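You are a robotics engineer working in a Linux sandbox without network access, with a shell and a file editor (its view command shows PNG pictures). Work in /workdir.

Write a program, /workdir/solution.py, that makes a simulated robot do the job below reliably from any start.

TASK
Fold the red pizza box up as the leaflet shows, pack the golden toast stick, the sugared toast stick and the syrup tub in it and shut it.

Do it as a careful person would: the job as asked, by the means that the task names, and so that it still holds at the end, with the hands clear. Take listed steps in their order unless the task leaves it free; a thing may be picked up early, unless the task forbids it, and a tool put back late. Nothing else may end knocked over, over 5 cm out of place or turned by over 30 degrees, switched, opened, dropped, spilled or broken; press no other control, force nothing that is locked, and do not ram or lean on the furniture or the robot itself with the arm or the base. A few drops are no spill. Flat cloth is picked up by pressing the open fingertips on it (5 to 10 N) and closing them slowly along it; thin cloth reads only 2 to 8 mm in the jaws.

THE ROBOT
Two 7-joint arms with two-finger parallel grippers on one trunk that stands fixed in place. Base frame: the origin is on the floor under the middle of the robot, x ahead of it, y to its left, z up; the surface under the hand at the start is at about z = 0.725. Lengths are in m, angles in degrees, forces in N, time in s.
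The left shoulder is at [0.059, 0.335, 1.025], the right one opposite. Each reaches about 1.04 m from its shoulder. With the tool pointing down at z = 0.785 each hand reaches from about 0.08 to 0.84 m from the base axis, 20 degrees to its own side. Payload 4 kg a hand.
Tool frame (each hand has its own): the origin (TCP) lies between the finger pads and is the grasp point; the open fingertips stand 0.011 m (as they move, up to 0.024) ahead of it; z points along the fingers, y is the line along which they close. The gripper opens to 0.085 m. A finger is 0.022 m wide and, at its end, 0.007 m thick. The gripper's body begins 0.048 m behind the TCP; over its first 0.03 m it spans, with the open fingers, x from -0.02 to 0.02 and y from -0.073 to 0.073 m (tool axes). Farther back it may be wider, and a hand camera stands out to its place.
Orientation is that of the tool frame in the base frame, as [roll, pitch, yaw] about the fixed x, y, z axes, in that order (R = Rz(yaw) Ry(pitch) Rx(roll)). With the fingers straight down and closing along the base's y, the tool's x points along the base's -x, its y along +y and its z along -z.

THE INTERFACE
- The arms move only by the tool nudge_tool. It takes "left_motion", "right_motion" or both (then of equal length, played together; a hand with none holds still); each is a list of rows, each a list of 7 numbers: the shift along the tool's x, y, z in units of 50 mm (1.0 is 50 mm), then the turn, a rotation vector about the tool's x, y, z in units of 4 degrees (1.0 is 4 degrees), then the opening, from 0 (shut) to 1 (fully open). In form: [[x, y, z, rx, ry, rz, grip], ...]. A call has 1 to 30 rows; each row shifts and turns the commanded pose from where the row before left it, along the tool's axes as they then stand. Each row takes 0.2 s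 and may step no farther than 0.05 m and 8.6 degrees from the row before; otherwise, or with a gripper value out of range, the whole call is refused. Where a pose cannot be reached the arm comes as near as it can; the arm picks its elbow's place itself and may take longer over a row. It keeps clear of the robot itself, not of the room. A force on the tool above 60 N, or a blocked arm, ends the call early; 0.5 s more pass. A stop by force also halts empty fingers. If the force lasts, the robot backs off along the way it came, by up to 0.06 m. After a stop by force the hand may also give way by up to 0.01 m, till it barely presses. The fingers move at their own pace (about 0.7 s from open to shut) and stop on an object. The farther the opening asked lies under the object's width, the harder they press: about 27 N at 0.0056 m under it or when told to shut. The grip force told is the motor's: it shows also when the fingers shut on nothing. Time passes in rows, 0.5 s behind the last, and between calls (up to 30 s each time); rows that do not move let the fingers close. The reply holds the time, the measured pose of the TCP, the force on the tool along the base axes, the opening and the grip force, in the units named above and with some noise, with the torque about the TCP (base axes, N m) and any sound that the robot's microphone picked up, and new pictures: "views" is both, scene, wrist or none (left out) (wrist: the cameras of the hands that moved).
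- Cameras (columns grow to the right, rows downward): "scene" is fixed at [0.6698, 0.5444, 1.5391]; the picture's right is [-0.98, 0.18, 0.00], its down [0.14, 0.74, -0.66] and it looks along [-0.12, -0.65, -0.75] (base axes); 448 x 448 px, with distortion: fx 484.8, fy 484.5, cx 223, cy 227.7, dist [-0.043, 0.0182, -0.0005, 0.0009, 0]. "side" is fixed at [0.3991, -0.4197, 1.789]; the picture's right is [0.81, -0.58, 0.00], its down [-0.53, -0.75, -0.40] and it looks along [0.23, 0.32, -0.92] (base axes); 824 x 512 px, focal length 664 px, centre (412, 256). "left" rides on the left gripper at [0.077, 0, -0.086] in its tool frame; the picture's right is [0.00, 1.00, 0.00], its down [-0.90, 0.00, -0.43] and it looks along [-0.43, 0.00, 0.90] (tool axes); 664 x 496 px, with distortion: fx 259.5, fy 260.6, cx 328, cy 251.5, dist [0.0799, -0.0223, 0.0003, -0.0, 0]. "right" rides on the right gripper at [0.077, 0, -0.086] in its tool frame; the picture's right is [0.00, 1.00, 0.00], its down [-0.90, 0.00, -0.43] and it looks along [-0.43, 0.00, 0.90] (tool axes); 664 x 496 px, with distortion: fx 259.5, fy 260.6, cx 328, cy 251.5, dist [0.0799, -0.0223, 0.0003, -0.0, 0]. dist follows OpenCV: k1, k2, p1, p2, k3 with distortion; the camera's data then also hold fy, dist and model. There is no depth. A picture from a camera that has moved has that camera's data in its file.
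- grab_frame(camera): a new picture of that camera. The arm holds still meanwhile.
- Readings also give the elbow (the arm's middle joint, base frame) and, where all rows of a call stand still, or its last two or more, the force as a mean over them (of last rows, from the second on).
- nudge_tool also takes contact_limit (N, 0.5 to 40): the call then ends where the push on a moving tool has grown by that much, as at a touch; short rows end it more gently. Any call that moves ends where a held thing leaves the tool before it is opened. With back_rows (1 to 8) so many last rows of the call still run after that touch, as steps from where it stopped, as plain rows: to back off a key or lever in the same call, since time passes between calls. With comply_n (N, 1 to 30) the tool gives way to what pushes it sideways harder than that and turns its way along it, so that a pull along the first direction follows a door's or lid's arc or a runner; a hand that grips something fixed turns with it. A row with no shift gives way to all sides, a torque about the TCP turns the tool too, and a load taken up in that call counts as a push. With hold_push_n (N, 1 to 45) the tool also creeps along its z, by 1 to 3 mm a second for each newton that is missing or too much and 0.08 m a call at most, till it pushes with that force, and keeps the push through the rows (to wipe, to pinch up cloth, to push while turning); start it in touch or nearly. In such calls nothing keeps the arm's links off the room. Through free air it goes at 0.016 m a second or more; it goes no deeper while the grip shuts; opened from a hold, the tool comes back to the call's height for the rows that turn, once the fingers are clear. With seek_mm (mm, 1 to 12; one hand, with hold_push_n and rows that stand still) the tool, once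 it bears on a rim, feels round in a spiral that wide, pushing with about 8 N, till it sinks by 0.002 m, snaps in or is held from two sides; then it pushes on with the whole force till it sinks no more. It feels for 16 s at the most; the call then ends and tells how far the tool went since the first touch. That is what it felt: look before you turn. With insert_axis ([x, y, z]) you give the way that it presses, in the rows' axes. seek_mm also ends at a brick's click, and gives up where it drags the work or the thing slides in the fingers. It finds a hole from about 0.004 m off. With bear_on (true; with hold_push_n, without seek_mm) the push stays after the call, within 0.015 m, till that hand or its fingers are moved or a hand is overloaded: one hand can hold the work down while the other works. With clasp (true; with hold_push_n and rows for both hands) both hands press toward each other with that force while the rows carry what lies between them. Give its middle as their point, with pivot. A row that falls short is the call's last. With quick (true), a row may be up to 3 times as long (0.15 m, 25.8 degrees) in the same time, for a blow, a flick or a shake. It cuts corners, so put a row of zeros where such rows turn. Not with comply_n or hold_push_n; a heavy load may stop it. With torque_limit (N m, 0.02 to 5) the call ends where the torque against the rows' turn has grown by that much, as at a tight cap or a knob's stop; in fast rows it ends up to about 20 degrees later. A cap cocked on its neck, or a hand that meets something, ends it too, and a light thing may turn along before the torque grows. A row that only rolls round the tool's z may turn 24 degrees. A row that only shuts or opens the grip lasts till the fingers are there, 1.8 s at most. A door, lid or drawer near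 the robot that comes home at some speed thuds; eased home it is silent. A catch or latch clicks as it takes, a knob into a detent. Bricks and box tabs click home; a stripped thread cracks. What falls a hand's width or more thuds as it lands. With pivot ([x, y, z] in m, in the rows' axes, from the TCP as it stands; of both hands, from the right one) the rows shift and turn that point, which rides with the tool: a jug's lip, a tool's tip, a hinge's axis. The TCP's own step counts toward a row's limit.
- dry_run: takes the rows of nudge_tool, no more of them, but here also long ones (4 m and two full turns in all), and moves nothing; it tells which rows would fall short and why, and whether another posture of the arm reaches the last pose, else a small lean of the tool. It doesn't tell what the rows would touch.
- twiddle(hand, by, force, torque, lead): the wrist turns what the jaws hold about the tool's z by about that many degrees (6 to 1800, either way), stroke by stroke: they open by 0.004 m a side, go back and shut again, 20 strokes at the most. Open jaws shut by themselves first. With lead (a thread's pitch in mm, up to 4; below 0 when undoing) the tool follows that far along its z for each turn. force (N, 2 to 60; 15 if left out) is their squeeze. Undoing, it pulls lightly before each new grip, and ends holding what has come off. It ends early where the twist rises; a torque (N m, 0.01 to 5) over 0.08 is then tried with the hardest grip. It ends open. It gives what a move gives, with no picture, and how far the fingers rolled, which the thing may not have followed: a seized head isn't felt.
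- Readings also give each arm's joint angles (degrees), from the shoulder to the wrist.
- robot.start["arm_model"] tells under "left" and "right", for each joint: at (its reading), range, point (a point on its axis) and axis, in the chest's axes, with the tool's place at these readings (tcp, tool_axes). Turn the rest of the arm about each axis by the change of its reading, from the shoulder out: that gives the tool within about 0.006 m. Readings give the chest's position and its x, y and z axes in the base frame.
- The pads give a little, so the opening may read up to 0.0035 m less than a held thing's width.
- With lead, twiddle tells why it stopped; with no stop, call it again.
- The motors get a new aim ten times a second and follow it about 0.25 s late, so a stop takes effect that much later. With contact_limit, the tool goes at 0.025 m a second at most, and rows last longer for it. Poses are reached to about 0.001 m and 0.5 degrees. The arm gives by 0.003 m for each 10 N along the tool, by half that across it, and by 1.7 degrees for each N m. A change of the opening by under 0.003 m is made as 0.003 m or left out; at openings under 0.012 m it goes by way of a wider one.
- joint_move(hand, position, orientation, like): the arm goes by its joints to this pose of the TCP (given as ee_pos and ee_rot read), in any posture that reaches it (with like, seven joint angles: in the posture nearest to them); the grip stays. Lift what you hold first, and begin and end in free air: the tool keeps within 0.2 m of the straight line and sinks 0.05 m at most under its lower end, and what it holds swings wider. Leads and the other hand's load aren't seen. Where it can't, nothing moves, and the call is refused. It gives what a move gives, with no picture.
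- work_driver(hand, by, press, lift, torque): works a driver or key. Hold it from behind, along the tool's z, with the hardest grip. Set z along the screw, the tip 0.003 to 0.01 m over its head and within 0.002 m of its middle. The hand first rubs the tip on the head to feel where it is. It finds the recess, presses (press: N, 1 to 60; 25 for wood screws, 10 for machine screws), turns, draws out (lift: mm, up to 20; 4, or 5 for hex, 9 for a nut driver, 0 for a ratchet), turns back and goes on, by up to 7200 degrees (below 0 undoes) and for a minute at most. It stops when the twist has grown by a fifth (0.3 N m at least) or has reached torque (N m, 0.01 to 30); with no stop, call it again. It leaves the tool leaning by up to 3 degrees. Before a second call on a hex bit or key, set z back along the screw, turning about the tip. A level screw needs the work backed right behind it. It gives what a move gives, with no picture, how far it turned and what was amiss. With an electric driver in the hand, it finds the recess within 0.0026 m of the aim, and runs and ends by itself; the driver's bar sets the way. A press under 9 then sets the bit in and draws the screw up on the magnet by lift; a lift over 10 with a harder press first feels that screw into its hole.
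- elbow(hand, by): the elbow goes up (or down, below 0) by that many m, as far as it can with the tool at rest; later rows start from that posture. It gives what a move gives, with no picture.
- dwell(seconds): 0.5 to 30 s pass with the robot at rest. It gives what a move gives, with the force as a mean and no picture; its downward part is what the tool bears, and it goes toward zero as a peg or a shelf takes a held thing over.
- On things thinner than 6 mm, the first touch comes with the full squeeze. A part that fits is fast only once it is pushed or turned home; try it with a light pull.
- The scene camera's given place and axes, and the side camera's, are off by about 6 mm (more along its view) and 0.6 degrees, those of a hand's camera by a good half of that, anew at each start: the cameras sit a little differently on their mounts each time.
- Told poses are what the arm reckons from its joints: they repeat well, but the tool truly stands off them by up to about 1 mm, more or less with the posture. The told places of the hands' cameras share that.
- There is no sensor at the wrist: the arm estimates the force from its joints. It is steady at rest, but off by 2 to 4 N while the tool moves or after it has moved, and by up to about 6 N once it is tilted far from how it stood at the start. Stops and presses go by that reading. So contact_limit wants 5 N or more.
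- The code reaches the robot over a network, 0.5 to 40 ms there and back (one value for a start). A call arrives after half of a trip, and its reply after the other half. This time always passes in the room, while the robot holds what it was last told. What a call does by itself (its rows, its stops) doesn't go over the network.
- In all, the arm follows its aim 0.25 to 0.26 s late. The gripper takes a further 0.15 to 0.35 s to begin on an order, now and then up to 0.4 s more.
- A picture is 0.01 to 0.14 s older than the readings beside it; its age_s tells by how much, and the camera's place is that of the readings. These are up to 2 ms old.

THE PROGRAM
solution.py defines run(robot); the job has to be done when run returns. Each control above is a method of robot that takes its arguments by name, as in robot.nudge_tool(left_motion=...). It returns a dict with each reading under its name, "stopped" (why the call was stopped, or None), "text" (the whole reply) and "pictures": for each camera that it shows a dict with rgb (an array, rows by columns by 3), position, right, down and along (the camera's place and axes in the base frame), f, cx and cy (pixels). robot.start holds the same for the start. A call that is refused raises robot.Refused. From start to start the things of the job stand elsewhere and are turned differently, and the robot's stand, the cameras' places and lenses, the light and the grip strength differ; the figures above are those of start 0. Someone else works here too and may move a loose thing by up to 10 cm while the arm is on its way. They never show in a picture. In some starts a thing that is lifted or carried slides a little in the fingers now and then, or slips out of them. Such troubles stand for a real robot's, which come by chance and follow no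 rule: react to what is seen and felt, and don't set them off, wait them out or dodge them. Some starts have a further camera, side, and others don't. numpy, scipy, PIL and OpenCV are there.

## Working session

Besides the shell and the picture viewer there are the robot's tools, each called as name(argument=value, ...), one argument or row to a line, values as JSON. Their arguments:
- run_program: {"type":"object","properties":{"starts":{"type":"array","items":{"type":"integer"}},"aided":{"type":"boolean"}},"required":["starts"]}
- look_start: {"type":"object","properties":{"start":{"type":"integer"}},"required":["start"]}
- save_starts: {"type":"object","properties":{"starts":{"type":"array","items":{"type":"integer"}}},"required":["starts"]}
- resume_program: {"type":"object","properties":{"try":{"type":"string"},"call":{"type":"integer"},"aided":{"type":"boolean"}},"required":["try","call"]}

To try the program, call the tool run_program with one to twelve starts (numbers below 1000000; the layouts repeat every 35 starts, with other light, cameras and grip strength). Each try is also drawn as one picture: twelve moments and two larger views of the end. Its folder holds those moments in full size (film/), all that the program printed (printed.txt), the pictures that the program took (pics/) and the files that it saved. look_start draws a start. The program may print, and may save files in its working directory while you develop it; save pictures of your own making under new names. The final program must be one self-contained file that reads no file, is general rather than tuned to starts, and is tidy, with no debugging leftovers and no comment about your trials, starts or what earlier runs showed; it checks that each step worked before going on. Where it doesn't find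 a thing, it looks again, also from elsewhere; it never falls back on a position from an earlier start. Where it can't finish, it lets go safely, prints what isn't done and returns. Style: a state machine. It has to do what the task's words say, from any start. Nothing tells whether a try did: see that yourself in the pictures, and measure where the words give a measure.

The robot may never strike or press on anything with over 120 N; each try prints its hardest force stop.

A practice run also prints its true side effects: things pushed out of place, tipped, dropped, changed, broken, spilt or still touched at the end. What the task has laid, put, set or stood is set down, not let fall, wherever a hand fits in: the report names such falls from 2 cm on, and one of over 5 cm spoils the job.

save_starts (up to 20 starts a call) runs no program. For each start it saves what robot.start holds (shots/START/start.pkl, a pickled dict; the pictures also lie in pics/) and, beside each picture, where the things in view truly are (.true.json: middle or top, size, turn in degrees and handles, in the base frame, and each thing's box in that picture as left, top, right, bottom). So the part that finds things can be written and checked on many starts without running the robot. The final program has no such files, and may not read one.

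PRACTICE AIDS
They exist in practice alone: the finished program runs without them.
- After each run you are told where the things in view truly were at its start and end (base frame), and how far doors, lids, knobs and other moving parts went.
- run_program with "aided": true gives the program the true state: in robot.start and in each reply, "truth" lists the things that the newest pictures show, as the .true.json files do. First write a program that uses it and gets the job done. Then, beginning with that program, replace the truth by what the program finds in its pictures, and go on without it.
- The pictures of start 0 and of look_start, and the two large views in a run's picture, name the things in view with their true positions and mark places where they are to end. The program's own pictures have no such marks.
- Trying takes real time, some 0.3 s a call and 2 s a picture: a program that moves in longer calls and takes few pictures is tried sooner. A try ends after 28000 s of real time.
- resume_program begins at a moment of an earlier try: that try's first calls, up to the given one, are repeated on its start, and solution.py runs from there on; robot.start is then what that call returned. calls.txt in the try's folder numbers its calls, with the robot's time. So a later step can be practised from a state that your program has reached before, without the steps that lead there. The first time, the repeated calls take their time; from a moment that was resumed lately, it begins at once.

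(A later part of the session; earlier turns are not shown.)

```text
truly, at the start (base frame, m): red pizza box middle [0.552, -0.168, 0.726], turned 74.0 degrees; golden toast stick middle [0.611, 0.034, 0.743], turned -60.0 degrees; red pizza box inside top [0.55, -0.168, 0.728], turned 74.0 degrees; sugared toast stick middle [0.665, 0.06, 0.743], turned -69.0 degrees; syrup tub middle [0.723, 0.089, 0.747], turned -64.0 degrees; purple straw middle [0.62, 0.3, 0.8], turned 0.0 degrees; red pizza box left side middle [0.523, -0.267, 0.726], turned to -0.0 degrees (shut 90.0, open 0.0); red pizza box left front ear middle [0.627, -0.296, 0.726], turned to -0.0 degrees (shut 90.0, open 0.0); yellow straw middle [0.67, 0.3, 0.8], turned 0.0 degrees; red pizza box left back ear middle [0.421, -0.237, 0.726], turned to 0.0 degrees (shut 90.0, open 0.0); red pizza box front wall middle [0.655, -0.198, 0.726], turned to -0.0 degrees (shut 90.0, open 0.0); green straw middle [0.72, 0.3, 0.8], turned 0.0 degrees; red pizza box wall top middle [0.683, -0.206, 0.726], turned to -0.0 degrees (shut 90.0, open 0.0); red pizza box back wall middle [0.448, -0.139, 0.726], turned to -0.0 degrees (shut 90.0, open 0.0); red pizza box inner wall middle [0.71, -0.214, 0.726], turned to -0.0 degrees (shut 90.0, open 0.0); straw holder middle [0.67, 0.3, 0.741], turned 0.0 degrees
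truly, at the end (base frame, m): red pizza box middle [0.512, -0.123, 0.726], turned 178.0 degrees; golden toast stick middle [0.562, -0.127, 0.738], turned -93.0 degrees; red pizza box inside top [0.512, -0.125, 0.728], turned 178.0 degrees; sugared toast stick middle [0.518, -0.121, 0.738], turned -92.0 degrees; syrup tub middle [0.475, -0.122, 0.742], turned 23.0 degrees; red pizza box lid middle [0.512, -0.13, 0.777], turned to 92.1 degrees (shut 90.0, open 0.0); red pizza box right lid wing middle [0.442, -0.124, 0.758], turned to 95.7 degrees (shut 90.0, open 0.0); red pizza box wall top middle [0.514, -0.044, 0.778], turned to 88.5 degrees (shut 90.0, open 0.0); red pizza box right side middle [0.436, -0.121, 0.752], turned to 89.3 degrees (shut 90.0, open 0.0); red pizza box right back ear middle [0.462, -0.2, 0.752], turned to 89.5 degrees (shut 90.0, open 0.0); red pizza box lid flap middle [0.514, -0.052, 0.756], turned to 87.6 degrees (shut 90.0, open 0.0); red pizza box right front ear middle [0.467, -0.043, 0.752], turned to 89.6 degrees (shut 90.0, open 0.0); red pizza box back wall middle [0.51, -0.205, 0.752], turned to 88.0 degrees (shut 90.0, open 0.0); red pizza box inner wall middle [0.514, -0.048, 0.752], turned to 90.7 degrees (shut 90.0, open 0.0); red pizza box front wall middle [0.515, -0.041, 0.752], turned to 89.4 degrees (shut 90.0, open 0.0); red pizza box left lid wing middle [0.584, -0.128, 0.758], turned to 90.9 degrees (shut 90.0, open 0.0)
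truly, parts that move: red pizza box left side turns from 90 (shut) to 0 (open) degrees: -0 at the start, -0 to 142.7 on the way, 89.3 at the end; red pizza box left front ear turns from 90 (shut) to 0 (open) degrees: -0 at the start, -17.9 to 151.8 on the way, 89.6 at the end; red pizza box left back ear turns from 90 (shut) to 0 (open) degrees: 0 at the start, -17.9 to 147 on the way, 89.5 at the end; red pizza box front wall turns from 90 (shut) to 0 (open) degrees: -0 at the start, -0 to 90.6 on the way, 89.4 at the end; red pizza box wall top turns from 90 (shut) to 0 (open) degrees: -0 at the start, -0 to 90.5 on the way, 88.5 at the end; red pizza box back wall turns from 90 (shut) to 0 (open) degrees: -0 at the start, -0.9 to 90.5 on the way, 88 at the end; red pizza box inner wall turns from 90 (shut) to 0 (open) degrees: -0 at the start, -0 to 123.3 on the way, 90.7 at the end; red pizza box left lid wing turns from 90 (shut) to 0 (open) degrees: 0 at the start, 0 to 165 on the way, 90.9 at the end
pack: the syrup tub is not where it was
The box is folded, packed and shut.

start 322: the program ran to its end; ended at 745 s after 407 calls; force stops 0; side effects: none; picture: runs/090_start322/film.png
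truly, at the start (base frame, m): red pizza box middle [0.57, -0.15, 0.726], turned 143.0 degrees; golden toast stick middle [0.547, 0.172, 0.743], turned -75.0 degrees; red pizza box inside top [0.569, -0.151, 0.728], turned 143.0 degrees; sugared toast stick middle [0.606, 0.183, 0.743], turned -84.0 degrees; syrup tub middle [0.67, 0.195, 0.747], turned -79.0 degrees; purple straw middle [0.67, 0.35, 0.8], turned 0.0 degrees; yellow straw middle [0.72, 0.35, 0.8], turned 0.0 degrees; purple straw cap middle [0.655, 0.42, 0.735], turned -90.0 degrees; green straw middle [0.77, 0.35, 0.8], turned 0.0 degrees; serving slate middle [0.611, 0.184, 0.729], turned -79.0 degrees; straw holder middle [0.72, 0.35, 0.741], turned 0.0 degrees; green straw cap middle [0.72, 0.42, 0.735], turned -90.0 degrees; purple beaker lid middle [0.625, 0.505, 0.735], turned -90.0 degrees; red pizza box back wall middle [0.506, -0.236, 0.726], turned to -0.0 degrees (shut 90.0, open 0.0); red pizza box right back ear middle [0.424, -0.175, 0.726], turned to 0.0 degrees (shut 90.0, open 0.0); red pizza box lid middle [0.445, -0.318, 0.726], turned to 0.0 degrees (shut 90.0, open 0.0)
truly, at the end (base frame, m): red pizza box middle [0.511, -0.067, 0.726], turned 178.0 degrees; golden toast stick middle [0.559, -0.07, 0.738], turned -94.0 degrees; red pizza box inside top [0.511, -0.069, 0.728], turned 178.0 degrees; sugared toast stick middle [0.516, -0.066, 0.738], turned -92.0 degrees; syrup tub middle [0.472, -0.066, 0.742], turned -2.0 degrees; red pizza box lid middle [0.51, -0.074, 0.776], turned to 93.0 degrees (shut 90.0, open 0.0); red pizza box right lid wing middle [0.441, -0.069, 0.757], turned to 96.5 degrees (shut 90.0, open 0.0); red pizza box wall top middle [0.514, 0.011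, 0.778], turned to 90.5 degrees (shut 90.0, open 0.0); red pizza box right side middle [0.434, -0.064, 0.752], turned to 89.4 degrees (shut 90.0, open 0.0); red pizza box right back ear middle [0.46, -0.144, 0.752], turned to 89.4 degrees (shut 90.0, open 0.0); red pizza box lid flap middle [0.513, 0.003, 0.754], turned to 86.7 degrees (shut 90.0, open 0.0); red pizza box right front ear middle [0.466, 0.013, 0.752], turned to 89.6 degrees (shut 90.0, open 0.0); red pizza box back wall middle [0.508, -0.15, 0.752], turned to 87.7 degrees (shut 90.0, open 0.0); red pizza box inner wall middle [0.513, 0.008, 0.752], turned to 88.7 degrees (shut 90.0, open 0.0); red pizza box front wall middle [0.514, 0.015, 0.752], turned to 89.4 degrees (shut 90.0, open 0.0); red pizza box left lid wing middle [0.582, -0.074, 0.757], turned to 90.8 degrees (shut 90.0, open 0.0)
truly, parts that move: red pizza box back wall turns from 90 (shut) to 0 (open) degrees: -0 at the start, -1.6 to 90.6 on the way, 87.7 at the end; red pizza box right back ear turns from 90 (shut) to 0 (open) degrees: 0 at the start, -19.2 to 165.2 on the way, 89.4 at the end; red pizza box lid turns from 90 (shut) to 0 (open) degrees: 0 at the start, -0.5 to 93 on the way, 93 at the end; red pizza box left back ear turns from 90 (shut) to 0 (open) degrees: 0 at the start, -18.3 to 145.5 on the way, 89.4 at the end; red pizza box right side turns from 90 (shut) to 0 (open) degrees: -0 at the start, -0 to 143.1 on the way, 89.4 at the end; red pizza box right lid wing turns from 90 (shut) to 0 (open) degrees: 0 at the start, 0 to 165.1 on the way, 96.5 at the end; red pizza box left side turns from 90 (shut) to 0 (open) degrees: -0 at the start, -0 to 142.9 on the way, 89.2 at the end; red pizza box left lid wing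 turns from 90 (shut) to 0 (open) degrees: 0 at the start, 0 to 163.8 on the way, 90.8 at the end
pack: the syrup tub is not where it was
The box is folded, packed and shut.

start 323: the program ran to its end; ended at 711 s after 385 calls; force stops 0; side effects: none; picture: runs/090_start323/film.png
truly, at the start (base frame, m): red pizza box middle [0.648, -0.164, 0.726], turned 168.0 degrees; golden toast stick middle [0.728, 0.124, 0.743], turned 97.0 degrees; red pizza box inside top [0.648, -0.165, 0.728], turned 168.0 degrees; sugared toast stick middle [0.668, 0.121, 0.743], turned 88.0 degrees; syrup tub middle [0.603, 0.117, 0.747], turned 93.0 degrees; purple straw middle [0.62, 0.25, 0.8], turned 0.0 degrees; red pizza box right back ear middle [0.526, -0.248, 0.726], turned to 0.0 degrees (shut 90.0, open 0.0); yellow straw middle [0.67, 0.25, 0.8], turned 0.0 degrees; red pizza box right side middle [0.548, -0.143, 0.726], turned to -0.0 degrees (shut 90.0, open 0.0); red pizza box right lid wing middle [0.515, -0.354, 0.726], turned to 0.0 degrees (shut 90.0, open 0.0); red pizza box back wall middle [0.626, -0.269, 0.726], turned to -0.0 degrees (shut 90.0, open 0.0); green straw middle [0.72, 0.25, 0.8], turned 0.0 degrees; red pizza box lid middle [0.606, -0.369, 0.726], turned to 0.0 degrees (shut 90.0, open 0.0); serving slate middle [0.663, 0.121, 0.729], turned 93.0 degrees; straw holder middle [0.67, 0.25, 0.741], turned 0.0 degrees; red pizza box right front ear middle [0.57, -0.038, 0.726], turned to -0.0 degrees (shut 90.0, open 0.0)
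truly, at the end (base frame, m): red pizza box middle [0.513, -0.064, 0.726], turned 178.0 degrees; golden toast stick middle [0.562, -0.068, 0.738], turned 87.0 degrees; red pizza box inside top [0.513, -0.066, 0.728], turned 178.0 degrees; sugared toast stick middle [0.518, -0.064, 0.738], turned 88.0 degrees; syrup tub middle [0.473, -0.065, 0.742], turned -179.0 degrees; red pizza box lid middle [0.513, -0.07, 0.777], turned to 92.2 degrees (shut 90.0, open 0.0); red pizza box wall top middle [0.515, 0.014, 0.778], turned to 88.8 degrees (shut 90.0, open 0.0); red pizza box right lid wing middle [0.443, -0.065, 0.757], turned to 97.1 degrees (shut 90.0, open 0.0); red pizza box right side middle [0.436, -0.062, 0.752], turned to 89.3 degrees (shut 90.0, open 0.0); red pizza box right back ear middle [0.462, -0.141, 0.752], turned to 89.5 degrees (shut 90.0, open 0.0); red pizza box lid flap middle [0.515, 0.007, 0.755], turned to 87.7 degrees (shut 90.0, open 0.0); red pizza box right front ear middle [0.467, 0.016, 0.752], turned to 89.6 degrees (shut 90.0, open 0.0); purple straw middle [0.62, 0.25, 0.8], turned 0.0 degrees; red pizza box back wall middle [0.511, -0.146, 0.752], turned to 88.5 degrees (shut 90.0, open 0.0); red pizza box inner wall middle [0.515, 0.011, 0.752], turned to 90.4 degrees (shut 90.0, open 0.0); red pizza box front wall middle [0.515, 0.018, 0.752], turned to 89.4 degrees (shut 90.0, open 0.0)
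truly, parts that move: red pizza box right back ear turns from 90 (shut) to 0 (open) degrees: 0 at the start, -25.9 to 162.7 on the way, 89.5 at the end; red pizza box right side turns from 90 (shut) to 0 (open) degrees: -0 at the start, -0 to 145.6 on the way, 89.3 at the end; red pizza box right lid wing turns from 90 (shut) to 0 (open) degrees: 0 at the start, 0 to 166.2 on the way, 97.1 at the end; red pizza box back wall turns from 90 (shut) to 0 (open) degrees: -0 at the start, -1.3 to 90.6 on the way, 88.5 at the end; red pizza box lid turns from 90 (shut) to 0 (open) degrees: 0 at the start, -0.2 to 92.2 on the way, 92.2 at the end; red pizza box right front ear turns from 90 (shut) to 0 (open) degrees: -0 at the start, -26 to 151.7 on the way, 89.6 at the end; red pizza box left side turns from 90 (shut) to 0 (open) degrees: -0 at the start, -0 to 142 on the way, 89.3 at the end; red pizza box left back ear turns from 90 (shut) to 0 (open) degrees: 0 at the start, -15.8 to 147.8 on the way, 89.5 at the end
The box is folded, packed and shut.
```

View /workdir/runs/090_start317/film.png

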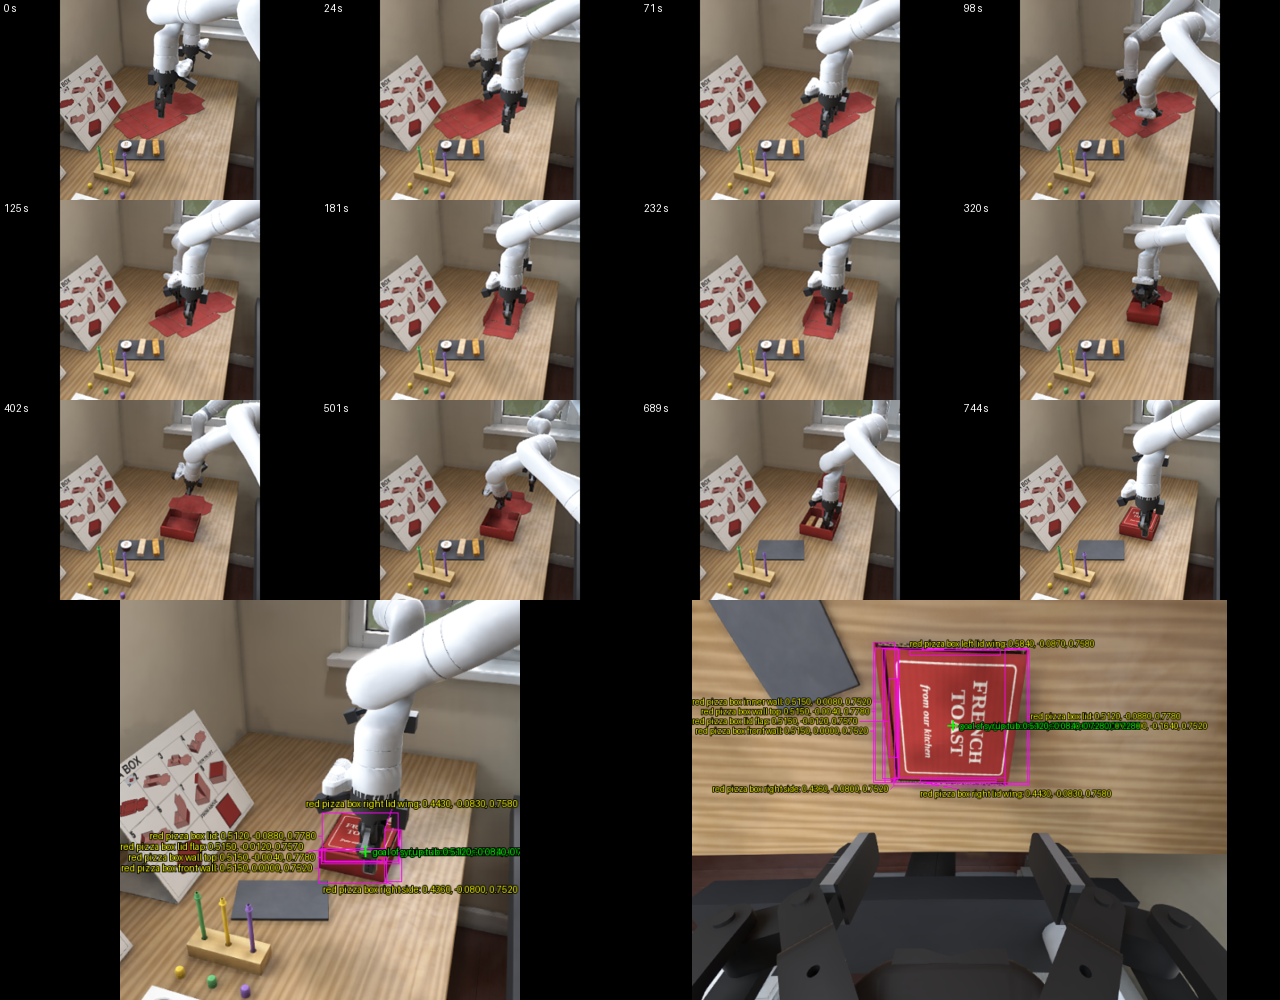

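run_program(
  starts=[324,325,326,327,328,329,330,331,332,333,334],
)

```text
start 324: the program ran to its end; ended at 719 s after 386 calls; force stops 0; side effects: none; picture: runs/091_start324/film.png
truly, at the start (base frame, m): red pizza box middle [0.613, -0.119, 0.726], turned -157.0 degrees; golden toast stick middle [0.742, 0.112, 0.743], turned 75.0 degrees; red pizza box inside top [0.614, -0.12, 0.728], turned -157.0 degrees; sugared toast stick middle [0.685, 0.132, 0.743], turned 66.0 degrees; syrup tub middle [0.624, 0.154, 0.747], turned 71.0 degrees; purple straw middle [0.67, 0.3, 0.8], turned 0.0 degrees; red pizza box inner wall middle [0.549, 0.033, 0.726], turned to 0.0 degrees (shut 90.0, open 0.0); yellow straw middle [0.72, 0.3, 0.8], turned 0.0 degrees; red pizza box right back ear middle [0.561, -0.257, 0.726], turned to 0.0 degrees (shut 90.0, open 0.0); serving slate middle [0.68, 0.134, 0.729], turned 71.0 degrees; red pizza box right side middle [0.519, -0.158, 0.726], turned to -0.0 degrees (shut 90.0, open 0.0); red pizza box wall top middle [0.56, 0.007, 0.726], turned to -0.0 degrees (shut 90.0, open 0.0); red pizza box front wall middle [0.571, -0.02, 0.726], turned to -0.0 degrees (shut 90.0, open 0.0); red pizza box right lid wing middle [0.611, -0.35, 0.726], turned to 0.0 degrees (shut 90.0, open 0.0); red pizza box left front ear middle [0.665, 0.02, 0.726], turned to -0.0 degrees (shut 90.0, open 0.0); green straw middle [0.77, 0.3, 0.8], turned 0.0 degrees
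truly, at the end (base frame, m): red pizza box middle [0.511, -0.066, 0.726], turned 178.0 degrees; golden toast stick middle [0.56, -0.07, 0.738], turned 86.0 degrees; red pizza box inside top [0.511, -0.067, 0.728], turned 178.0 degrees; sugared toast stick middle [0.517, -0.065, 0.738], turned 88.0 degrees; syrup tub middle [0.473, -0.064, 0.742], turned 161.0 degrees; red pizza box lid middle [0.511, -0.072, 0.778], turned to 90.9 degrees (shut 90.0, open 0.0); red pizza box right lid wing middle [0.441, -0.066, 0.759], turned to 96.2 degrees (shut 90.0, open 0.0); red pizza box wall top middle [0.514, 0.013, 0.778], turned to 88.1 degrees (shut 90.0, open 0.0); red pizza box right side middle [0.434, -0.063, 0.752], turned to 89.1 degrees (shut 90.0, open 0.0); red pizza box right back ear middle [0.46, -0.142, 0.752], turned to 89.5 degrees (shut 90.0, open 0.0); red pizza box lid flap middle [0.514, 0.005, 0.759], turned to 88.8 degrees (shut 90.0, open 0.0); red pizza box right front ear middle [0.467, 0.015, 0.752], turned to 89.6 degrees (shut 90.0, open 0.0); red pizza box back wall middle [0.508, -0.148, 0.752], turned to 88.3 degrees (shut 90.0, open 0.0); red pizza box inner wall middle [0.514, 0.009, 0.753], turned to 91.1 degrees (shut 90.0, open 0.0); red pizza box front wall middle [0.515, 0.016, 0.752], turned to 89.4 degrees (shut 90.0, open 0.0); red pizza box left lid wing middle [0.583, -0.071, 0.759], turned to 90.8 degrees (shut 90.0, open 0.0)
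truly, parts that move: red pizza box inner wall turns from 90 (shut) to 0 (open) degrees: 0 at the start, 0 to 122.4 on the way, 91.1 at the end; red pizza box right back ear turns from 90 (shut) to 0 (open) degrees: 0 at the start, -21.8 to 162.5 on the way, 89.5 at the end; red pizza box right side turns from 90 (shut) to 0 (open) degrees: -0 at the start, -0 to 144.1 on the way, 89.1 at the end; red pizza box wall top turns from 90 (shut) to 0 (open) degrees: -0 at the start, -0 to 89.9 on the way, 88.1 at the end; red pizza box front wall turns from 90 (shut) to 0 (open) degrees: -0 at the start, -0.2 to 90.7 on the way, 89.4 at the end; red pizza box right lid wing turns from 90 (shut) to 0 (open) degrees: 0 at the start, 0 to 164.5 on the way, 96.2 at the end; red pizza box left front ear turns from 90 (shut) to 0 (open) degrees: -0 at the start, -17.5 to 150.8 on the way, 89.6 at the end; red pizza box back wall turns from 90 (shut) to 0 (open) degrees: -0 at the start, -1.4 to 90.6 on the way, 88.3 at the end
The box is folded, packed and shut.

start 325: the program ran to its end; ended at 743 s after 408 calls; force stops 0; side effects: none; picture: runs/091_start325/film.png
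truly, at the start (base frame, m): red pizza box middle [0.588, -0.243, 0.726], turned -162.0 degrees; golden toast stick middle [0.608, 0.126, 0.743], turned 100.0 degrees; red pizza box inside top [0.589, -0.245, 0.728], turned -162.0 degrees; sugared toast stick middle [0.549, 0.119, 0.743], turned 91.0 degrees; syrup tub middle [0.484, 0.112, 0.747], turned 96.0 degrees; purple straw middle [0.57, 0.25, 0.8], turned 0.0 degrees; yellow straw middle [0.62, 0.25, 0.8], turned 0.0 degrees; green straw middle [0.67, 0.25, 0.8], turned 0.0 degrees; serving slate middle [0.544, 0.119, 0.729], turned 96.0 degrees; red pizza box right side middle [0.491, -0.274, 0.726], turned to -0.0 degrees (shut 90.0, open 0.0); straw holder middle [0.62, 0.25, 0.741], turned 0.0 degrees; red pizza box right front ear middle [0.458, -0.172, 0.726], turned to -0.0 degrees (shut 90.0, open 0.0); red pizza box right back ear middle [0.524, -0.376, 0.726], turned to 0.0 degrees (shut 90.0, open 0.0); purple straw cap middle [0.555, 0.32, 0.735], turned -90.0 degrees; green straw cap middle [0.62, 0.32, 0.735], turned -90.0 degrees; red pizza box front wall middle [0.555, -0.141, 0.726], turned to -0.0 degrees (shut 90.0, open 0.0)
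truly, at the end (base frame, m): red pizza box middle [0.512, -0.075, 0.726], turned 179.0 degrees; golden toast stick middle [0.56, -0.079, 0.738], turned 88.0 degrees; red pizza box inside top [0.511, -0.077, 0.728], turned 179.0 degrees; sugared toast stick middle [0.517, -0.075, 0.738], turned 89.0 degrees; syrup tub middle [0.473, -0.074, 0.742], turned -175.0 degrees; purple straw middle [0.57, 0.25, 0.8], turned 0.0 degrees; red pizza box lid middle [0.511, -0.083, 0.778], turned to 92.3 degrees (shut 90.0, open 0.0); red pizza box right lid wing middle [0.442, -0.078, 0.758], turned to 96.0 degrees (shut 90.0, open 0.0); red pizza box wall top middle [0.513, 0.003, 0.778], turned to 88.0 degrees (shut 90.0, open 0.0); red pizza box right side middle [0.435, -0.074, 0.752], turned to 89.2 degrees (shut 90.0, open 0.0); red pizza box right back ear middle [0.462, -0.153, 0.752], turned to 89.5 degrees (shut 90.0, open 0.0); red pizza box lid flap middle [0.513, -0.005, 0.757], turned to 87.4 degrees (shut 90.0, open 0.0); red pizza box right front ear middle [0.466, 0.004, 0.752], turned to 89.6 degrees (shut 90.0, open 0.0); red pizza box back wall middle [0.51, -0.158, 0.752], turned to 87.5 degrees (shut 90.0, open 0.0); yellow straw middle [0.62, 0.25, 0.8], turned 0.0 degrees; red pizza box inner wall middle [0.513, -0.001, 0.753], turned to 91.2 degrees (shut 90.0, open 0.0)
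truly, parts that move: red pizza box right side turns from 90 (shut) to 0 (open) degrees: -0 at the start, -0 to 144.7 on the way, 89.2 at the end; red pizza box right front ear turns from 90 (shut) to 0 (open) degrees: -0 at the start, -23.5 to 154.6 on the way, 89.6 at the end; red pizza box right back ear turns from 90 (shut) to 0 (open) degrees: 0 at the start, -23.5 to 156 on the way, 89.5 at the end; red pizza box front wall turns from 90 (shut) to 0 (open) degrees: -0 at the start, -0 to 90.7 on the way, 89.4 at the end; red pizza box wall top turns from 90 (shut) to 0 (open) degrees: -0 at the start, -0 to 89.7 on the way, 88 at the end; red pizza box back wall turns from 90 (shut) to 0 (open) degrees: -0 at the start, -1.5 to 90.5 on the way, 87.5 at the end; red pizza box left side turns from 90 (shut) to 0 (open) degrees: -0 at the start, -0 to 142 on the way, 89.3 at the end; red pizza box left back ear turns from 90 (shut) to 0 (open) degrees: 0 at the start, -15.8 to 152 on the way, 89.4 at the end
pack: stopped in row 17 (left hand): the force on the tool changed by as much as was asked; the commanded pose now lies on the row's line, as far along as the tool got
The box is folded, packed and shut.

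start 326: the program ran to its end; ended at 720 s after 386 calls; force stops 0; side effects: none; picture: runs/091_start326/film.png
truly, at the start (base frame, m): red pizza box middle [0.562, -0.142, 0.726], turned 174.0 degrees; golden toast stick middle [0.657, 0.131, 0.743], turned 85.0 degrees; red pizza box inside top [0.562, -0.143, 0.728], turned 174.0 degrees; sugared toast stick middle [0.598, 0.14, 0.743], turned 76.0 degrees; syrup tub middle [0.533, 0.15, 0.747], turned 81.0 degrees; red pizza box right back ear middle [0.449, -0.237, 0.726], turned to 0.0 degrees (shut 90.0, open 0.0); red pizza box back wall middle [0.55, -0.248, 0.726], turned to -0.0 degrees (shut 90.0, open 0.0); purple straw middle [0.62, 0.35, 0.8], turned 0.0 degrees; red pizza box right side middle [0.46, -0.131, 0.726], turned to -0.0 degrees (shut 90.0, open 0.0); serving slate middle [0.593, 0.141, 0.729], turned 81.0 degrees; yellow straw middle [0.67, 0.35, 0.8], turned 0.0 degrees; red pizza box right lid wing middle [0.448, -0.343, 0.726], turned to 0.0 degrees (shut 90.0, open 0.0); red pizza box lid middle [0.539, -0.35, 0.726], turned to 0.0 degrees (shut 90.0, open 0.0); red pizza box left back ear middle [0.652, -0.259, 0.726], turned to 0.0 degrees (shut 90.0, open 0.0); red pizza box left side middle [0.664, -0.153, 0.726], turned to -0.0 degrees (shut 90.0, open 0.0); red pizza box right front ear middle [0.472, -0.024, 0.726], turned to -0.0 degrees (shut 90.0, open 0.0)
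truly, at the end (base frame, m): red pizza box middle [0.511, -0.063, 0.726], turned 179.0 degrees; golden toast stick middle [0.558, -0.065, 0.738], turned 88.0 degrees; red pizza box inside top [0.511, -0.064, 0.728], turned 179.0 degrees; sugared toast stick middle [0.515, -0.061, 0.738], turned 88.0 degrees; syrup tub middle [0.47, -0.062, 0.742], turned 169.0 degrees; red pizza box lid middle [0.511, -0.068, 0.777], turned to 91.2 degrees (shut 90.0, open 0.0); red pizza box right lid wing middle [0.441, -0.064, 0.758], turned to 97.0 degrees (shut 90.0, open 0.0); red pizza box wall top middle [0.513, 0.016, 0.778], turned to 87.9 degrees (shut 90.0, open 0.0); red pizza box right side middle [0.434, -0.061, 0.752], turned to 89.2 degrees (shut 90.0, open 0.0); red pizza box right back ear middle [0.461, -0.14, 0.752], turned to 89.7 degrees (shut 90.0, open 0.0); red pizza box lid flap middle [0.512, 0.008, 0.756], turned to 88.7 degrees (shut 90.0, open 0.0); red pizza box right front ear middle [0.465, 0.017, 0.752], turned to 89.6 degrees (shut 90.0, open 0.0); red pizza box back wall middle [0.509, -0.145, 0.752], turned to 88.8 degrees (shut 90.0, open 0.0); red pizza box inner wall middle [0.512, 0.012, 0.753], turned to 91.3 degrees (shut 90.0, open 0.0); red pizza box front wall middle [0.513, 0.019, 0.752], turned to 89.4 degrees (shut 90.0, open 0.0); red pizza box left lid wing middle [0.583, -0.067, 0.758], turned to 90.6 degrees (shut 90.0, open 0.0)
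truly, parts that move: red pizza box right back ear turns from 90 (shut) to 0 (open) degrees: 0 at the start, -22.4 to 162.1 on the way, 89.7 at the end; red pizza box back wall turns from 90 (shut) to 0 (open) degrees: -0 at the start, -1.4 to 90.6 on the way, 88.8 at the end; red pizza box right side turns from 90 (shut) to 0 (open) degrees: -0 at the start, -0 to 144.3 on the way, 89.2 at the end; red pizza box right lid wing turns from 90 (shut) to 0 (open) degrees: 0 at the start, 0 to 165.7 on the way, 97 at the end; red pizza box lid turns from 90 (shut) to 0 (open) degrees: 0 at the start, -0.6 to 91.2 on the way, 91.2 at the end; red pizza box left back ear turns from 90 (shut) to 0 (open) degrees: 0 at the start, -12.6 to 147.8 on the way, 89.5 at the end; red pizza box left side turns from 90 (shut) to 0 (open) degrees: -0 at the start, -0 to 140.7 on the way, 89.2 at the end; red pizza box right front ear turns from 90 (shut) to 0 (open) degrees: -0 at the start, -22.4 to 153.2 on the way, 89.6 at the end
The box is folded, packed and shut.

start 327: the program ran to its end; ended at 728 s after 389 calls; force stops 0; side effects: none; picture: runs/091_start327/film.png
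truly, at the start (base frame, m): red pizza box middle [0.618, -0.195, 0.726], turned 155.0 degrees; golden toast stick middle [0.516, 0.18, 0.743], turned -118.0 degrees; red pizza box inside top [0.617, -0.197, 0.728], turned 155.0 degrees; sugared toast stick middle [0.567, 0.148, 0.743], turned -127.0 degrees; syrup tub middle [0.621, 0.113, 0.747], turned -122.0 degrees; purple straw middle [0.62, 0.3, 0.8], turned 0.0 degrees; serving slate middle [0.571, 0.145, 0.729], turned -122.0 degrees; red pizza box right back ear middle [0.481, -0.25, 0.726], turned to 0.0 degrees (shut 90.0, open 0.0); yellow straw middle [0.67, 0.3, 0.8], turned 0.0 degrees; red pizza box right side middle [0.525, -0.153, 0.726], turned to -0.0 degrees (shut 90.0, open 0.0); red pizza box back wall middle [0.573, -0.293, 0.726], turned to -0.0 degrees (shut 90.0, open 0.0); red pizza box right lid wing middle [0.446, -0.351, 0.726], turned to 0.0 degrees (shut 90.0, open 0.0); green straw middle [0.72, 0.3, 0.8], turned 0.0 degrees; red pizza box lid middle [0.531, -0.386, 0.726], turned to 0.0 degrees (shut 90.0, open 0.0); straw holder middle [0.67, 0.3, 0.741], turned 0.0 degrees; red pizza box right front ear middle [0.57, -0.055, 0.726], turned to -0.0 degrees (shut 90.0, open 0.0)
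truly, at the end (base frame, m): red pizza box middle [0.514, -0.065, 0.726], turned 178.0 degrees; golden toast stick middle [0.564, -0.069, 0.738], turned -94.0 degrees; red pizza box inside top [0.514, -0.067, 0.728], turned 178.0 degrees; sugared toast stick middle [0.521, -0.064, 0.738], turned -93.0 degrees; syrup tub middle [0.476, -0.066, 0.742], turned -35.0 degrees; red pizza box lid middle [0.514, -0.071, 0.778], turned to 91.0 degrees (shut 90.0, open 0.0); red pizza box right lid wing middle [0.445, -0.065, 0.758], turned to 97.2 degrees (shut 90.0, open 0.0); red pizza box wall top middle [0.517, 0.014, 0.778], turned to 88.6 degrees (shut 90.0, open 0.0); red pizza box right side middle [0.438, -0.062, 0.752], turned to 89.2 degrees (shut 90.0, open 0.0); red pizza box right back ear middle [0.463, -0.142, 0.752], turned to 89.5 degrees (shut 90.0, open 0.0); red pizza box lid flap middle [0.517, 0.006, 0.757], turned to 88.9 degrees (shut 90.0, open 0.0); red pizza box back wall middle [0.511, -0.147, 0.752], turned to 88.8 degrees (shut 90.0, open 0.0); red pizza box right front ear middle [0.47, 0.015, 0.752], turned to 89.6 degrees (shut 90.0, open 0.0); red pizza box inner wall middle [0.517, 0.01, 0.752], turned to 90.6 degrees (shut 90.0, open 0.0); red pizza box front wall middle [0.517, 0.017, 0.752], turned to 89.4 degrees (shut 90.0, open 0.0); red pizza box left lid wing middle [0.586, -0.07, 0.758], turned to 91.3 degrees (shut 90.0, open 0.0)
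truly, parts that move: red pizza box right back ear turns from 90 (shut) to 0 (open) degrees: 0 at the start, -22.7 to 161.9 on the way, 89.5 at the end; red pizza box right side turns from 90 (shut) to 0 (open) degrees: -0 at the start, -0 to 144.4 on the way, 89.2 at the end; red pizza box back wall turns from 90 (shut) to 0 (open) degrees: -0 at the start, -1.4 to 90.6 on the way, 88.8 at the end; red pizza box right lid wing turns from 90 (shut) to 0 (open) degrees: 0 at the start, 0 to 166.2 on the way, 97.2 at the end; red pizza box lid turns from 90 (shut) to 0 (open) degrees: 0 at the start, -1 to 91 on the way, 91 at the end; red pizza box right front ear turns from 90 (shut) to 0 (open) degrees: -0 at the start, -22.7 to 152.8 on the way, 89.6 at the end; red pizza box left back ear turns from 90 (shut) to 0 (open) degrees: 0 at the start, -16.1 to 148.3 on the way, 89.5 at the end; red pizza box left side turns from 90 (shut) to 0 (open) degrees: -0 at the start, -0 to 142 on the way, 89.6 at the end
The box is folded, packed and shut.

start 328: the program ran to its end; ended at 706 s after 377 calls; force stops 0; side effects: none; picture: runs/091_start328/film.png
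truly, at the start (base frame, m): red pizza box middle [0.665, -0.09, 0.726], turned 177.0 degrees; golden toast stick middle [0.561, 0.198, 0.743], turned -68.0 degrees; red pizza box inside top [0.665, -0.091, 0.728], turned 177.0 degrees; sugared toast stick middle [0.618, 0.217, 0.743], turned -77.0 degrees; syrup tub middle [0.68, 0.238, 0.747], turned -72.0 degrees; purple straw middle [0.67, 0.35, 0.8], turned 0.0 degrees; serving slate middle [0.623, 0.219, 0.729], turned -72.0 degrees; yellow straw middle [0.72, 0.35, 0.8], turned 0.0 degrees; red pizza box right side middle [0.563, -0.085, 0.726], turned to -0.0 degrees (shut 90.0, open 0.0); red pizza box right back ear middle [0.558, -0.192, 0.726], turned to 0.0 degrees (shut 90.0, open 0.0); red pizza box right front ear middle [0.568, 0.022, 0.726], turned to -0.0 degrees (shut 90.0, open 0.0); green straw middle [0.77, 0.35, 0.8], turned 0.0 degrees; red pizza box inner wall middle [0.672, 0.075, 0.726], turned to 0.0 degrees (shut 90.0, open 0.0); straw holder middle [0.72, 0.35, 0.741], turned 0.0 degrees; purple straw cap middle [0.655, 0.42, 0.735], turned -90.0 degrees; red pizza box right lid wing middle [0.564, -0.298, 0.726], turned to 0.0 degrees (shut 90.0, open 0.0)
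truly, at the end (base frame, m): red pizza box middle [0.514, -0.066, 0.726], turned 177.0 degrees; golden toast stick middle [0.563, -0.071, 0.738], turned -94.0 degrees; red pizza box inside top [0.514, -0.068, 0.728], turned 177.0 degrees; sugared toast stick middle [0.519, -0.065, 0.738], turned -93.0 degrees; syrup tub middle [0.478, -0.065, 0.742], turned 16.0 degrees; red pizza box lid middle [0.513, -0.072, 0.777], turned to 91.9 degrees (shut 90.0, open 0.0); red pizza box right lid wing middle [0.443, -0.066, 0.757], turned to 95.1 degrees (shut 90.0, open 0.0); red pizza box wall top middle [0.517, 0.012, 0.778], turned to 88.5 degrees (shut 90.0, open 0.0); red pizza box right side middle [0.437, -0.062, 0.752], turned to 89.3 degrees (shut 90.0, open 0.0); red pizza box right back ear middle [0.462, -0.142, 0.752], turned to 89.5 degrees (shut 90.0, open 0.0); red pizza box back wall middle [0.51, -0.148, 0.752], turned to 88.7 degrees (shut 90.0, open 0.0); red pizza box lid flap middle [0.517, 0.005, 0.755], turned to 88.1 degrees (shut 90.0, open 0.0); red pizza box right front ear middle [0.47, 0.015, 0.752], turned to 89.6 degrees (shut 90.0, open 0.0); red pizza box inner wall middle [0.517, 0.009, 0.752], turned to 90.7 degrees (shut 90.0, open 0.0); red pizza box front wall middle [0.518, 0.016, 0.752], turned to 89.4 degrees (shut 90.0, open 0.0); red pizza box left lid wing middle [0.585, -0.072, 0.757], turned to 92.7 degrees (shut 90.0, open 0.0)
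truly, parts that move: red pizza box right side turns from 90 (shut) to 0 (open) degrees: -0 at the start, -0 to 143.2 on the way, 89.3 at the end; red pizza box right back ear turns from 90 (shut) to 0 (open) degrees: 0 at the start, -19.4 to 158.6 on the way, 89.5 at the end; red pizza box right front ear turns from 90 (shut) to 0 (open) degrees: -0 at the start, -19.4 to 156.4 on the way, 89.6 at the end; red pizza box inner wall turns from 90 (shut) to 0 (open) degrees: 0 at the start, 0 to 122.4 on the way, 90.7 at the end; red pizza box right lid wing turns from 90 (shut) to 0 (open) degrees: 0 at the start, 0 to 162.8 on the way, 95.1 at the end; red pizza box wall top turns from 90 (shut) to 0 (open) degrees: -0 at the start, -0 to 90.3 on the way, 88.5 at the end; red pizza box back wall turns from 90 (shut) to 0 (open) degrees: -0 at the start, -1.6 to 90.7 on the way, 88.7 at the end; red pizza box lid turns from 90 (shut) to 0 (open) degrees: 0 at the start, -1.9 to 91.9 on the way, 91.9 at the end
The box is folded, packed and shut.

start 329: the program ran to its end; ended at 722 s after 389 calls; force stops 0; side effects: none; picture: runs/091_start329/film.png
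truly, at the start (base frame, m): red pizza box middle [0.634, -0.205, 0.726], turned -172.0 degrees; golden toast stick middle [0.731, 0.132, 0.743], turned 104.0 degrees; red pizza box inside top [0.634, -0.207, 0.728], turned -172.0 degrees; sugared toast stick middle [0.672, 0.121, 0.743], turned 95.0 degrees; syrup tub middle [0.608, 0.11, 0.747], turned 100.0 degrees; purple straw middle [0.62, 0.25, 0.8], turned 0.0 degrees; yellow straw middle [0.67, 0.25, 0.8], turned 0.0 degrees; green straw middle [0.72, 0.25, 0.8], turned 0.0 degrees; purple straw cap middle [0.605, 0.32, 0.735], turned -90.0 degrees; straw holder middle [0.67, 0.25, 0.741], turned 0.0 degrees; green straw cap middle [0.67, 0.32, 0.735], turned -90.0 degrees; purple beaker lid middle [0.575, 0.405, 0.735], turned -90.0 degrees; yellow straw cap middle [0.735, 0.32, 0.735], turned -90.0 degrees; serving slate middle [0.667, 0.12, 0.729], turned 100.0 degrees; red pizza box right side middle [0.533, -0.22, 0.726], turned to -0.0 degrees (shut 90.0, open 0.0); red pizza box right back ear middle [0.548, -0.325, 0.726], turned to 0.0 degrees (shut 90.0, open 0.0)
truly, at the end (base frame, m): red pizza box middle [0.513, -0.065, 0.726], turned 178.0 degrees; golden toast stick middle [0.561, -0.068, 0.738], turned 87.0 degrees; red pizza box inside top [0.513, -0.066, 0.728], turned 178.0 degrees; sugared toast stick middle [0.518, -0.065, 0.738], turned 88.0 degrees; syrup tub middle [0.475, -0.064, 0.742], turned -172.0 degrees; red pizza box lid middle [0.513, -0.072, 0.778], turned to 92.0 degrees (shut 90.0, open 0.0); red pizza box right lid wing middle [0.443, -0.066, 0.759], turned to 94.8 degrees (shut 90.0, open 0.0); red pizza box wall top middle [0.517, 0.014, 0.778], turned to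 88.5 degrees (shut 90.0, open 0.0); red pizza box right side middle [0.436, -0.062, 0.752], turned to 89.2 degrees (shut 90.0, open 0.0); red pizza box right back ear middle [0.462, -0.141, 0.752], turned to 89.4 degrees (shut 90.0, open 0.0); red pizza box lid flap middle [0.516, 0.005, 0.758], turned to 87.6 degrees (shut 90.0, open 0.0); purple straw middle [0.62, 0.25, 0.8], turned 0.0 degrees; red pizza box back wall middle [0.51, -0.147, 0.752], turned to 87.5 degrees (shut 90.0, open 0.0); red pizza box right front ear middle [0.469, 0.016, 0.752], turned to 89.6 degrees (shut 90.0, open 0.0); red pizza box inner wall middle [0.516, 0.01, 0.752], turned to 90.7 degrees (shut 90.0, open 0.0); red pizza box front wall middle [0.517, 0.017, 0.752], turned to 89.4 degrees (shut 90.0, open 0.0)
truly, parts that move: red pizza box right side turns from 90 (shut) to 0 (open) degrees: -0 at the start, -0 to 143.9 on the way, 89.2 at the end; red pizza box right back ear turns from 90 (shut) to 0 (open) degrees: 0 at the start, -21.2 to 161.8 on the way, 89.4 at the end; red pizza box right front ear turns from 90 (shut) to 0 (open) degrees: -0 at the start, -21.2 to 156.9 on the way, 89.6 at the end; red pizza box back wall turns from 90 (shut) to 0 (open) degrees: -0 at the start, -1.4 to 90.6 on the way, 87.5 at the end; red pizza box front wall turns from 90 (shut) to 0 (open) degrees: -0 at the start, -0 to 90.6 on the way, 89.4 at the end; red pizza box left side turns from 90 (shut) to 0 (open) degrees: -0 at the start, -0 to 142.4 on the way, 89.4 at the end; red pizza box wall top turns from 90 (shut) to 0 (open) degrees: -0 at the start, -0 to 90.5 on the way, 88.5 at the end; red pizza box left back ear turns from 90 (shut) to 0 (open) degrees: 0 at the start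, -17.1 to 149.3 on the way, 89.4 at the end
The box is folded, packed and shut.

start 330: the program ran to its end; ended at 715 s after 387 calls; force stops 0; side effects: none; picture: runs/091_start330/film.png
truly, at the start (base frame, m): red pizza box middle [0.663, -0.115, 0.726], turned 159.0 degrees; golden toast stick middle [0.63, 0.149, 0.743], turned 111.0 degrees; red pizza box inside top [0.663, -0.116, 0.728], turned 159.0 degrees; sugared toast stick middle [0.573, 0.132, 0.743], turned 102.0 degrees; syrup tub middle [0.51, 0.113, 0.747], turned 107.0 degrees; purple straw middle [0.62, 0.3, 0.8], turned 0.0 degrees; yellow straw middle [0.67, 0.3, 0.8], turned 0.0 degrees; red pizza box right back ear middle [0.529, -0.177, 0.726], turned to 0.0 degrees (shut 90.0, open 0.0); red pizza box right lid wing middle [0.5, -0.279, 0.726], turned to 0.0 degrees (shut 90.0, open 0.0); red pizza box back wall middle [0.624, -0.214, 0.726], turned to -0.0 degrees (shut 90.0, open 0.0); red pizza box lid middle [0.587, -0.309, 0.726], turned to 0.0 degrees (shut 90.0, open 0.0); red pizza box right side middle [0.568, -0.077, 0.726], turned to -0.0 degrees (shut 90.0, open 0.0); green straw middle [0.72, 0.3, 0.8], turned 0.0 degrees; serving slate middle [0.568, 0.13, 0.729], turned 107.0 degrees; purple straw cap middle [0.605, 0.37, 0.735], turned -90.0 degrees; straw holder middle [0.67, 0.3, 0.741], turned 0.0 degrees
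truly, at the end (base frame, m): red pizza box middle [0.513, -0.085, 0.726], turned 179.0 degrees; golden toast stick middle [0.561, -0.088, 0.738], turned 88.0 degrees; red pizza box inside top [0.513, -0.087, 0.728], turned 179.0 degrees; sugared toast stick middle [0.517, -0.086, 0.738], turned 89.0 degrees; syrup tub middle [0.473, -0.086, 0.742], turned -167.0 degrees; red pizza box lid middle [0.512, -0.092, 0.777], turned to 92.5 degrees (shut 90.0, open 0.0); red pizza box right lid wing middle [0.443, -0.087, 0.758], turned to 96.1 degrees (shut 90.0, open 0.0); red pizza box wall top middle [0.515, -0.006, 0.778], turned to 89.0 degrees (shut 90.0, open 0.0); red pizza box right side middle [0.436, -0.083, 0.752], turned to 89.3 degrees (shut 90.0, open 0.0); red pizza box right back ear middle [0.462, -0.162, 0.752], turned to 89.5 degrees (shut 90.0, open 0.0); red pizza box lid flap middle [0.514, -0.015, 0.757], turned to 87.2 degrees (shut 90.0, open 0.0); red pizza box right front ear middle [0.467, -0.005, 0.752], turned to 89.6 degrees (shut 90.0, open 0.0); red pizza box back wall middle [0.511, -0.168, 0.752], turned to 87.5 degrees (shut 90.0, open 0.0); red pizza box inner wall middle [0.514, -0.01, 0.752], turned to 90.2 degrees (shut 90.0, open 0.0); red pizza box front wall middle [0.515, -0.003, 0.752], turned to 89.4 degrees (shut 90.0, open 0.0); red pizza box left lid wing middle [0.584, -0.091, 0.758], turned to 90.5 degrees (shut 90.0, open 0.0)
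truly, parts that move: red pizza box right back ear turns from 90 (shut) to 0 (open) degrees: 0 at the start, -24.8 to 159.9 on the way, 89.5 at the end; red pizza box right lid wing turns from 90 (shut) to 0 (open) degrees: 0 at the start, 0 to 164.4 on the way, 96.1 at the end; red pizza box back wall turns from 90 (shut) to 0 (open) degrees: -0 at the start, -1.4 to 90.5 on the way, 87.5 at the end; red pizza box lid turns from 90 (shut) to 0 (open) degrees: 0 at the start, -0.5 to 92.5 on the way, 92.5 at the end; red pizza box right side turns from 90 (shut) to 0 (open) degrees: -0 at the start, -0 to 145.2 on the way, 89.3 at the end; red pizza box lid flap turns from 90 (shut) to 0 (open) degrees: 0 at the start, 0 to 106.4 on the way, 87.2 at the end; red pizza box left side turns from 90 (shut) to 0 (open) degrees: -0 at the start, -0 to 141 on the way, 89.4 at the end; red pizza box left back ear turns from 90 (shut) to 0 (open) degrees: 0 at the start, -13.4 to 151.2 on the way, 89.4 at the end
The box is folded, packed and shut.

start 331: the program ran to its end; ended at 710 s after 384 calls; force stops 0; side effects: none; picture: runs/091_start331/film.png
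truly, at the start (base frame, m): red pizza box middle [0.574, -0.139, 0.726], turned 116.0 degrees; golden toast stick middle [0.626, 0.145, 0.743], turned 92.0 degrees; red pizza box inside top [0.572, -0.14, 0.728], turned 116.0 degrees; sugared toast stick middle [0.566, 0.148, 0.743], turned 83.0 degrees; syrup tub middle [0.501, 0.15, 0.747], turned 88.0 degrees; purple straw middle [0.62, 0.3, 0.8], turned 0.0 degrees; yellow straw middle [0.67, 0.3, 0.8], turned 0.0 degrees; green straw middle [0.72, 0.3, 0.8], turned 0.0 degrees; red pizza box left back ear middle [0.522, -0.277, 0.726], turned to 0.0 degrees (shut 90.0, open 0.0); straw holder middle [0.67, 0.3, 0.741], turned 0.0 degrees; red pizza box back wall middle [0.477, -0.186, 0.726], turned to -0.0 degrees (shut 90.0, open 0.0); purple straw cap middle [0.605, 0.37, 0.735], turned -90.0 degrees; serving slate middle [0.561, 0.148, 0.729], turned 88.0 degrees; red pizza box left side middle [0.618, -0.231, 0.726], turned to -0.0 degrees (shut 90.0, open 0.0); red pizza box left lid wing middle [0.422, -0.314, 0.726], turned to 0.0 degrees (shut 90.0, open 0.0); green straw cap middle [0.67, 0.37, 0.735], turned -90.0 degrees
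truly, at the end (base frame, m): red pizza box middle [0.515, -0.066, 0.726], turned 178.0 degrees; golden toast stick middle [0.563, -0.07, 0.738], turned 86.0 degrees; red pizza box inside top [0.515, -0.067, 0.728], turned 178.0 degrees; sugared toast stick middle [0.52, -0.065, 0.738], turned 87.0 degrees; syrup tub middle [0.477, -0.065, 0.742], turned 175.0 degrees; red pizza box lid middle [0.515, -0.072, 0.777], turned to 91.7 degrees (shut 90.0, open 0.0); red pizza box right lid wing middle [0.445, -0.066, 0.758], turned to 97.0 degrees (shut 90.0, open 0.0); red pizza box wall top middle [0.518, 0.013, 0.778], turned to 88.1 degrees (shut 90.0, open 0.0); red pizza box right side middle [0.438, -0.062, 0.752], turned to 89.2 degrees (shut 90.0, open 0.0); red pizza box right back ear middle [0.463, -0.142, 0.752], turned to 89.5 degrees (shut 90.0, open 0.0); red pizza box lid flap middle [0.518, 0.005, 0.756], turned to 88.1 degrees (shut 90.0, open 0.0); red pizza box right front ear middle [0.471, 0.015, 0.752], turned to 89.6 degrees (shut 90.0, open 0.0); red pizza box back wall middle [0.512, -0.148, 0.752], turned to 88.5 degrees (shut 90.0, open 0.0); red pizza box inner wall middle [0.518, 0.009, 0.753], turned to 91.1 degrees (shut 90.0, open 0.0); red pizza box front wall middle [0.518, 0.016, 0.752], turned to 89.4 degrees (shut 90.0, open 0.0); red pizza box left lid wing middle [0.587, -0.072, 0.758], turned to 90.6 degrees (shut 90.0, open 0.0)
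truly, parts that move: red pizza box left back ear turns from 90 (shut) to 0 (open) degrees: 0 at the start, -19.5 to 151.7 on the way, 89.5 at the end; red pizza box back wall turns from 90 (shut) to 0 (open) degrees: -0 at the start, -1.5 to 90.5 on the way, 88.5 at the end; red pizza box left side turns from 90 (shut) to 0 (open) degrees: -0 at the start, -0 to 143.3 on the way, 89.4 at the end; red pizza box left lid wing turns from 90 (shut) to 0 (open) degrees: 0 at the start, 0 to 162 on the way, 90.6 at the end; red pizza box lid turns from 90 (shut) to 0 (open) degrees: 0 at the start, -0.3 to 91.7 on the way, 91.7 at the end; red pizza box right back ear turns from 90 (shut) to 0 (open) degrees: 0 at the start, -23.7 to 157.8 on the way, 89.5 at the end; red pizza box right lid wing turns from 90 (shut) to 0 (open) degrees: 0 at the start, 0 to 165.9 on the way, 97 at the end; red pizza box lid flap turns from 90 (shut) to 0 (open) degrees: 0 at the start, 0 to 104 on the way, 88.1 at the end
The box is folded, packed and shut.

start 332: the program ran to its end; ended at 725 s after 384 calls; force stops 0; side effects: none; picture: runs/091_start332/film.png
truly, at the start (base frame, m): red pizza box middle [0.614, -0.132, 0.726], turned 98.0 degrees; golden toast stick middle [0.646, 0.162, 0.743], turned 145.0 degrees; red pizza box inside top [0.612, -0.133, 0.728], turned 98.0 degrees; sugared toast stick middle [0.608, 0.115, 0.743], turned 136.0 degrees; syrup tub middle [0.568, 0.064, 0.747], turned 141.0 degrees; purple straw middle [0.62, 0.3, 0.8], turned 0.0 degrees; red pizza box left back ear middle [0.522, -0.248, 0.726], turned to 0.0 degrees (shut 90.0, open 0.0); red pizza box left side middle [0.628, -0.234, 0.726], turned to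 -0.0 degrees (shut 90.0, open 0.0); yellow straw middle [0.67, 0.3, 0.8], turned 0.0 degrees; red pizza box back wall middle [0.508, -0.147, 0.726], turned to -0.0 degrees (shut 90.0, open 0.0); red pizza box left lid wing middle [0.416, -0.252, 0.726], turned to 0.0 degrees (shut 90.0, open 0.0); red pizza box left front ear middle [0.734, -0.219, 0.726], turned to -0.0 degrees (shut 90.0, open 0.0); serving slate middle [0.605, 0.111, 0.729], turned 141.0 degrees; green straw middle [0.72, 0.3, 0.8], turned 0.0 degrees; red pizza box lid middle [0.407, -0.161, 0.726], turned to 0.0 degrees (shut 90.0, open 0.0); straw holder middle [0.67, 0.3, 0.741], turned 0.0 degrees
truly, at the end (base frame, m): red pizza box middle [0.514, -0.111, 0.726], turned 178.0 degrees; golden toast stick middle [0.564, -0.114, 0.738], turned 87.0 degrees; red pizza box inside top [0.514, -0.113, 0.728], turned 178.0 degrees; sugared toast stick middle [0.52, -0.109, 0.738], turned 88.0 degrees; syrup tub middle [0.475, -0.111, 0.742], turned -131.0 degrees; red pizza box lid middle [0.514, -0.118, 0.778], turned to 92.2 degrees (shut 90.0, open 0.0); red pizza box right lid wing middle [0.444, -0.112, 0.758], turned to 96.9 degrees (shut 90.0, open 0.0); red pizza box wall top middle [0.517, -0.032, 0.778], turned to 82.3 degrees (shut 90.0, open 0.0); red pizza box right side middle [0.437, -0.108, 0.752], turned to 89.2 degrees (shut 90.0, open 0.0); red pizza box right back ear middle [0.463, -0.188, 0.752], turned to 89.4 degrees (shut 90.0, open 0.0); red pizza box lid flap middle [0.517, -0.041, 0.757], turned to 87.5 degrees (shut 90.0, open 0.0); red pizza box back wall middle [0.511, -0.193, 0.752], turned to 87.7 degrees (shut 90.0, open 0.0); red pizza box right front ear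 middle [0.469, -0.031, 0.752], turned to 89.6 degrees (shut 90.0, open 0.0); red pizza box inner wall middle [0.517, -0.036, 0.753], turned to 96.9 degrees (shut 90.0, open 0.0); red pizza box front wall middle [0.517, -0.029, 0.752], turned to 89.5 degrees (shut 90.0, open 0.0); red pizza box left lid wing middle [0.586, -0.117, 0.758], turned to 91.4 degrees (shut 90.0, open 0.0)
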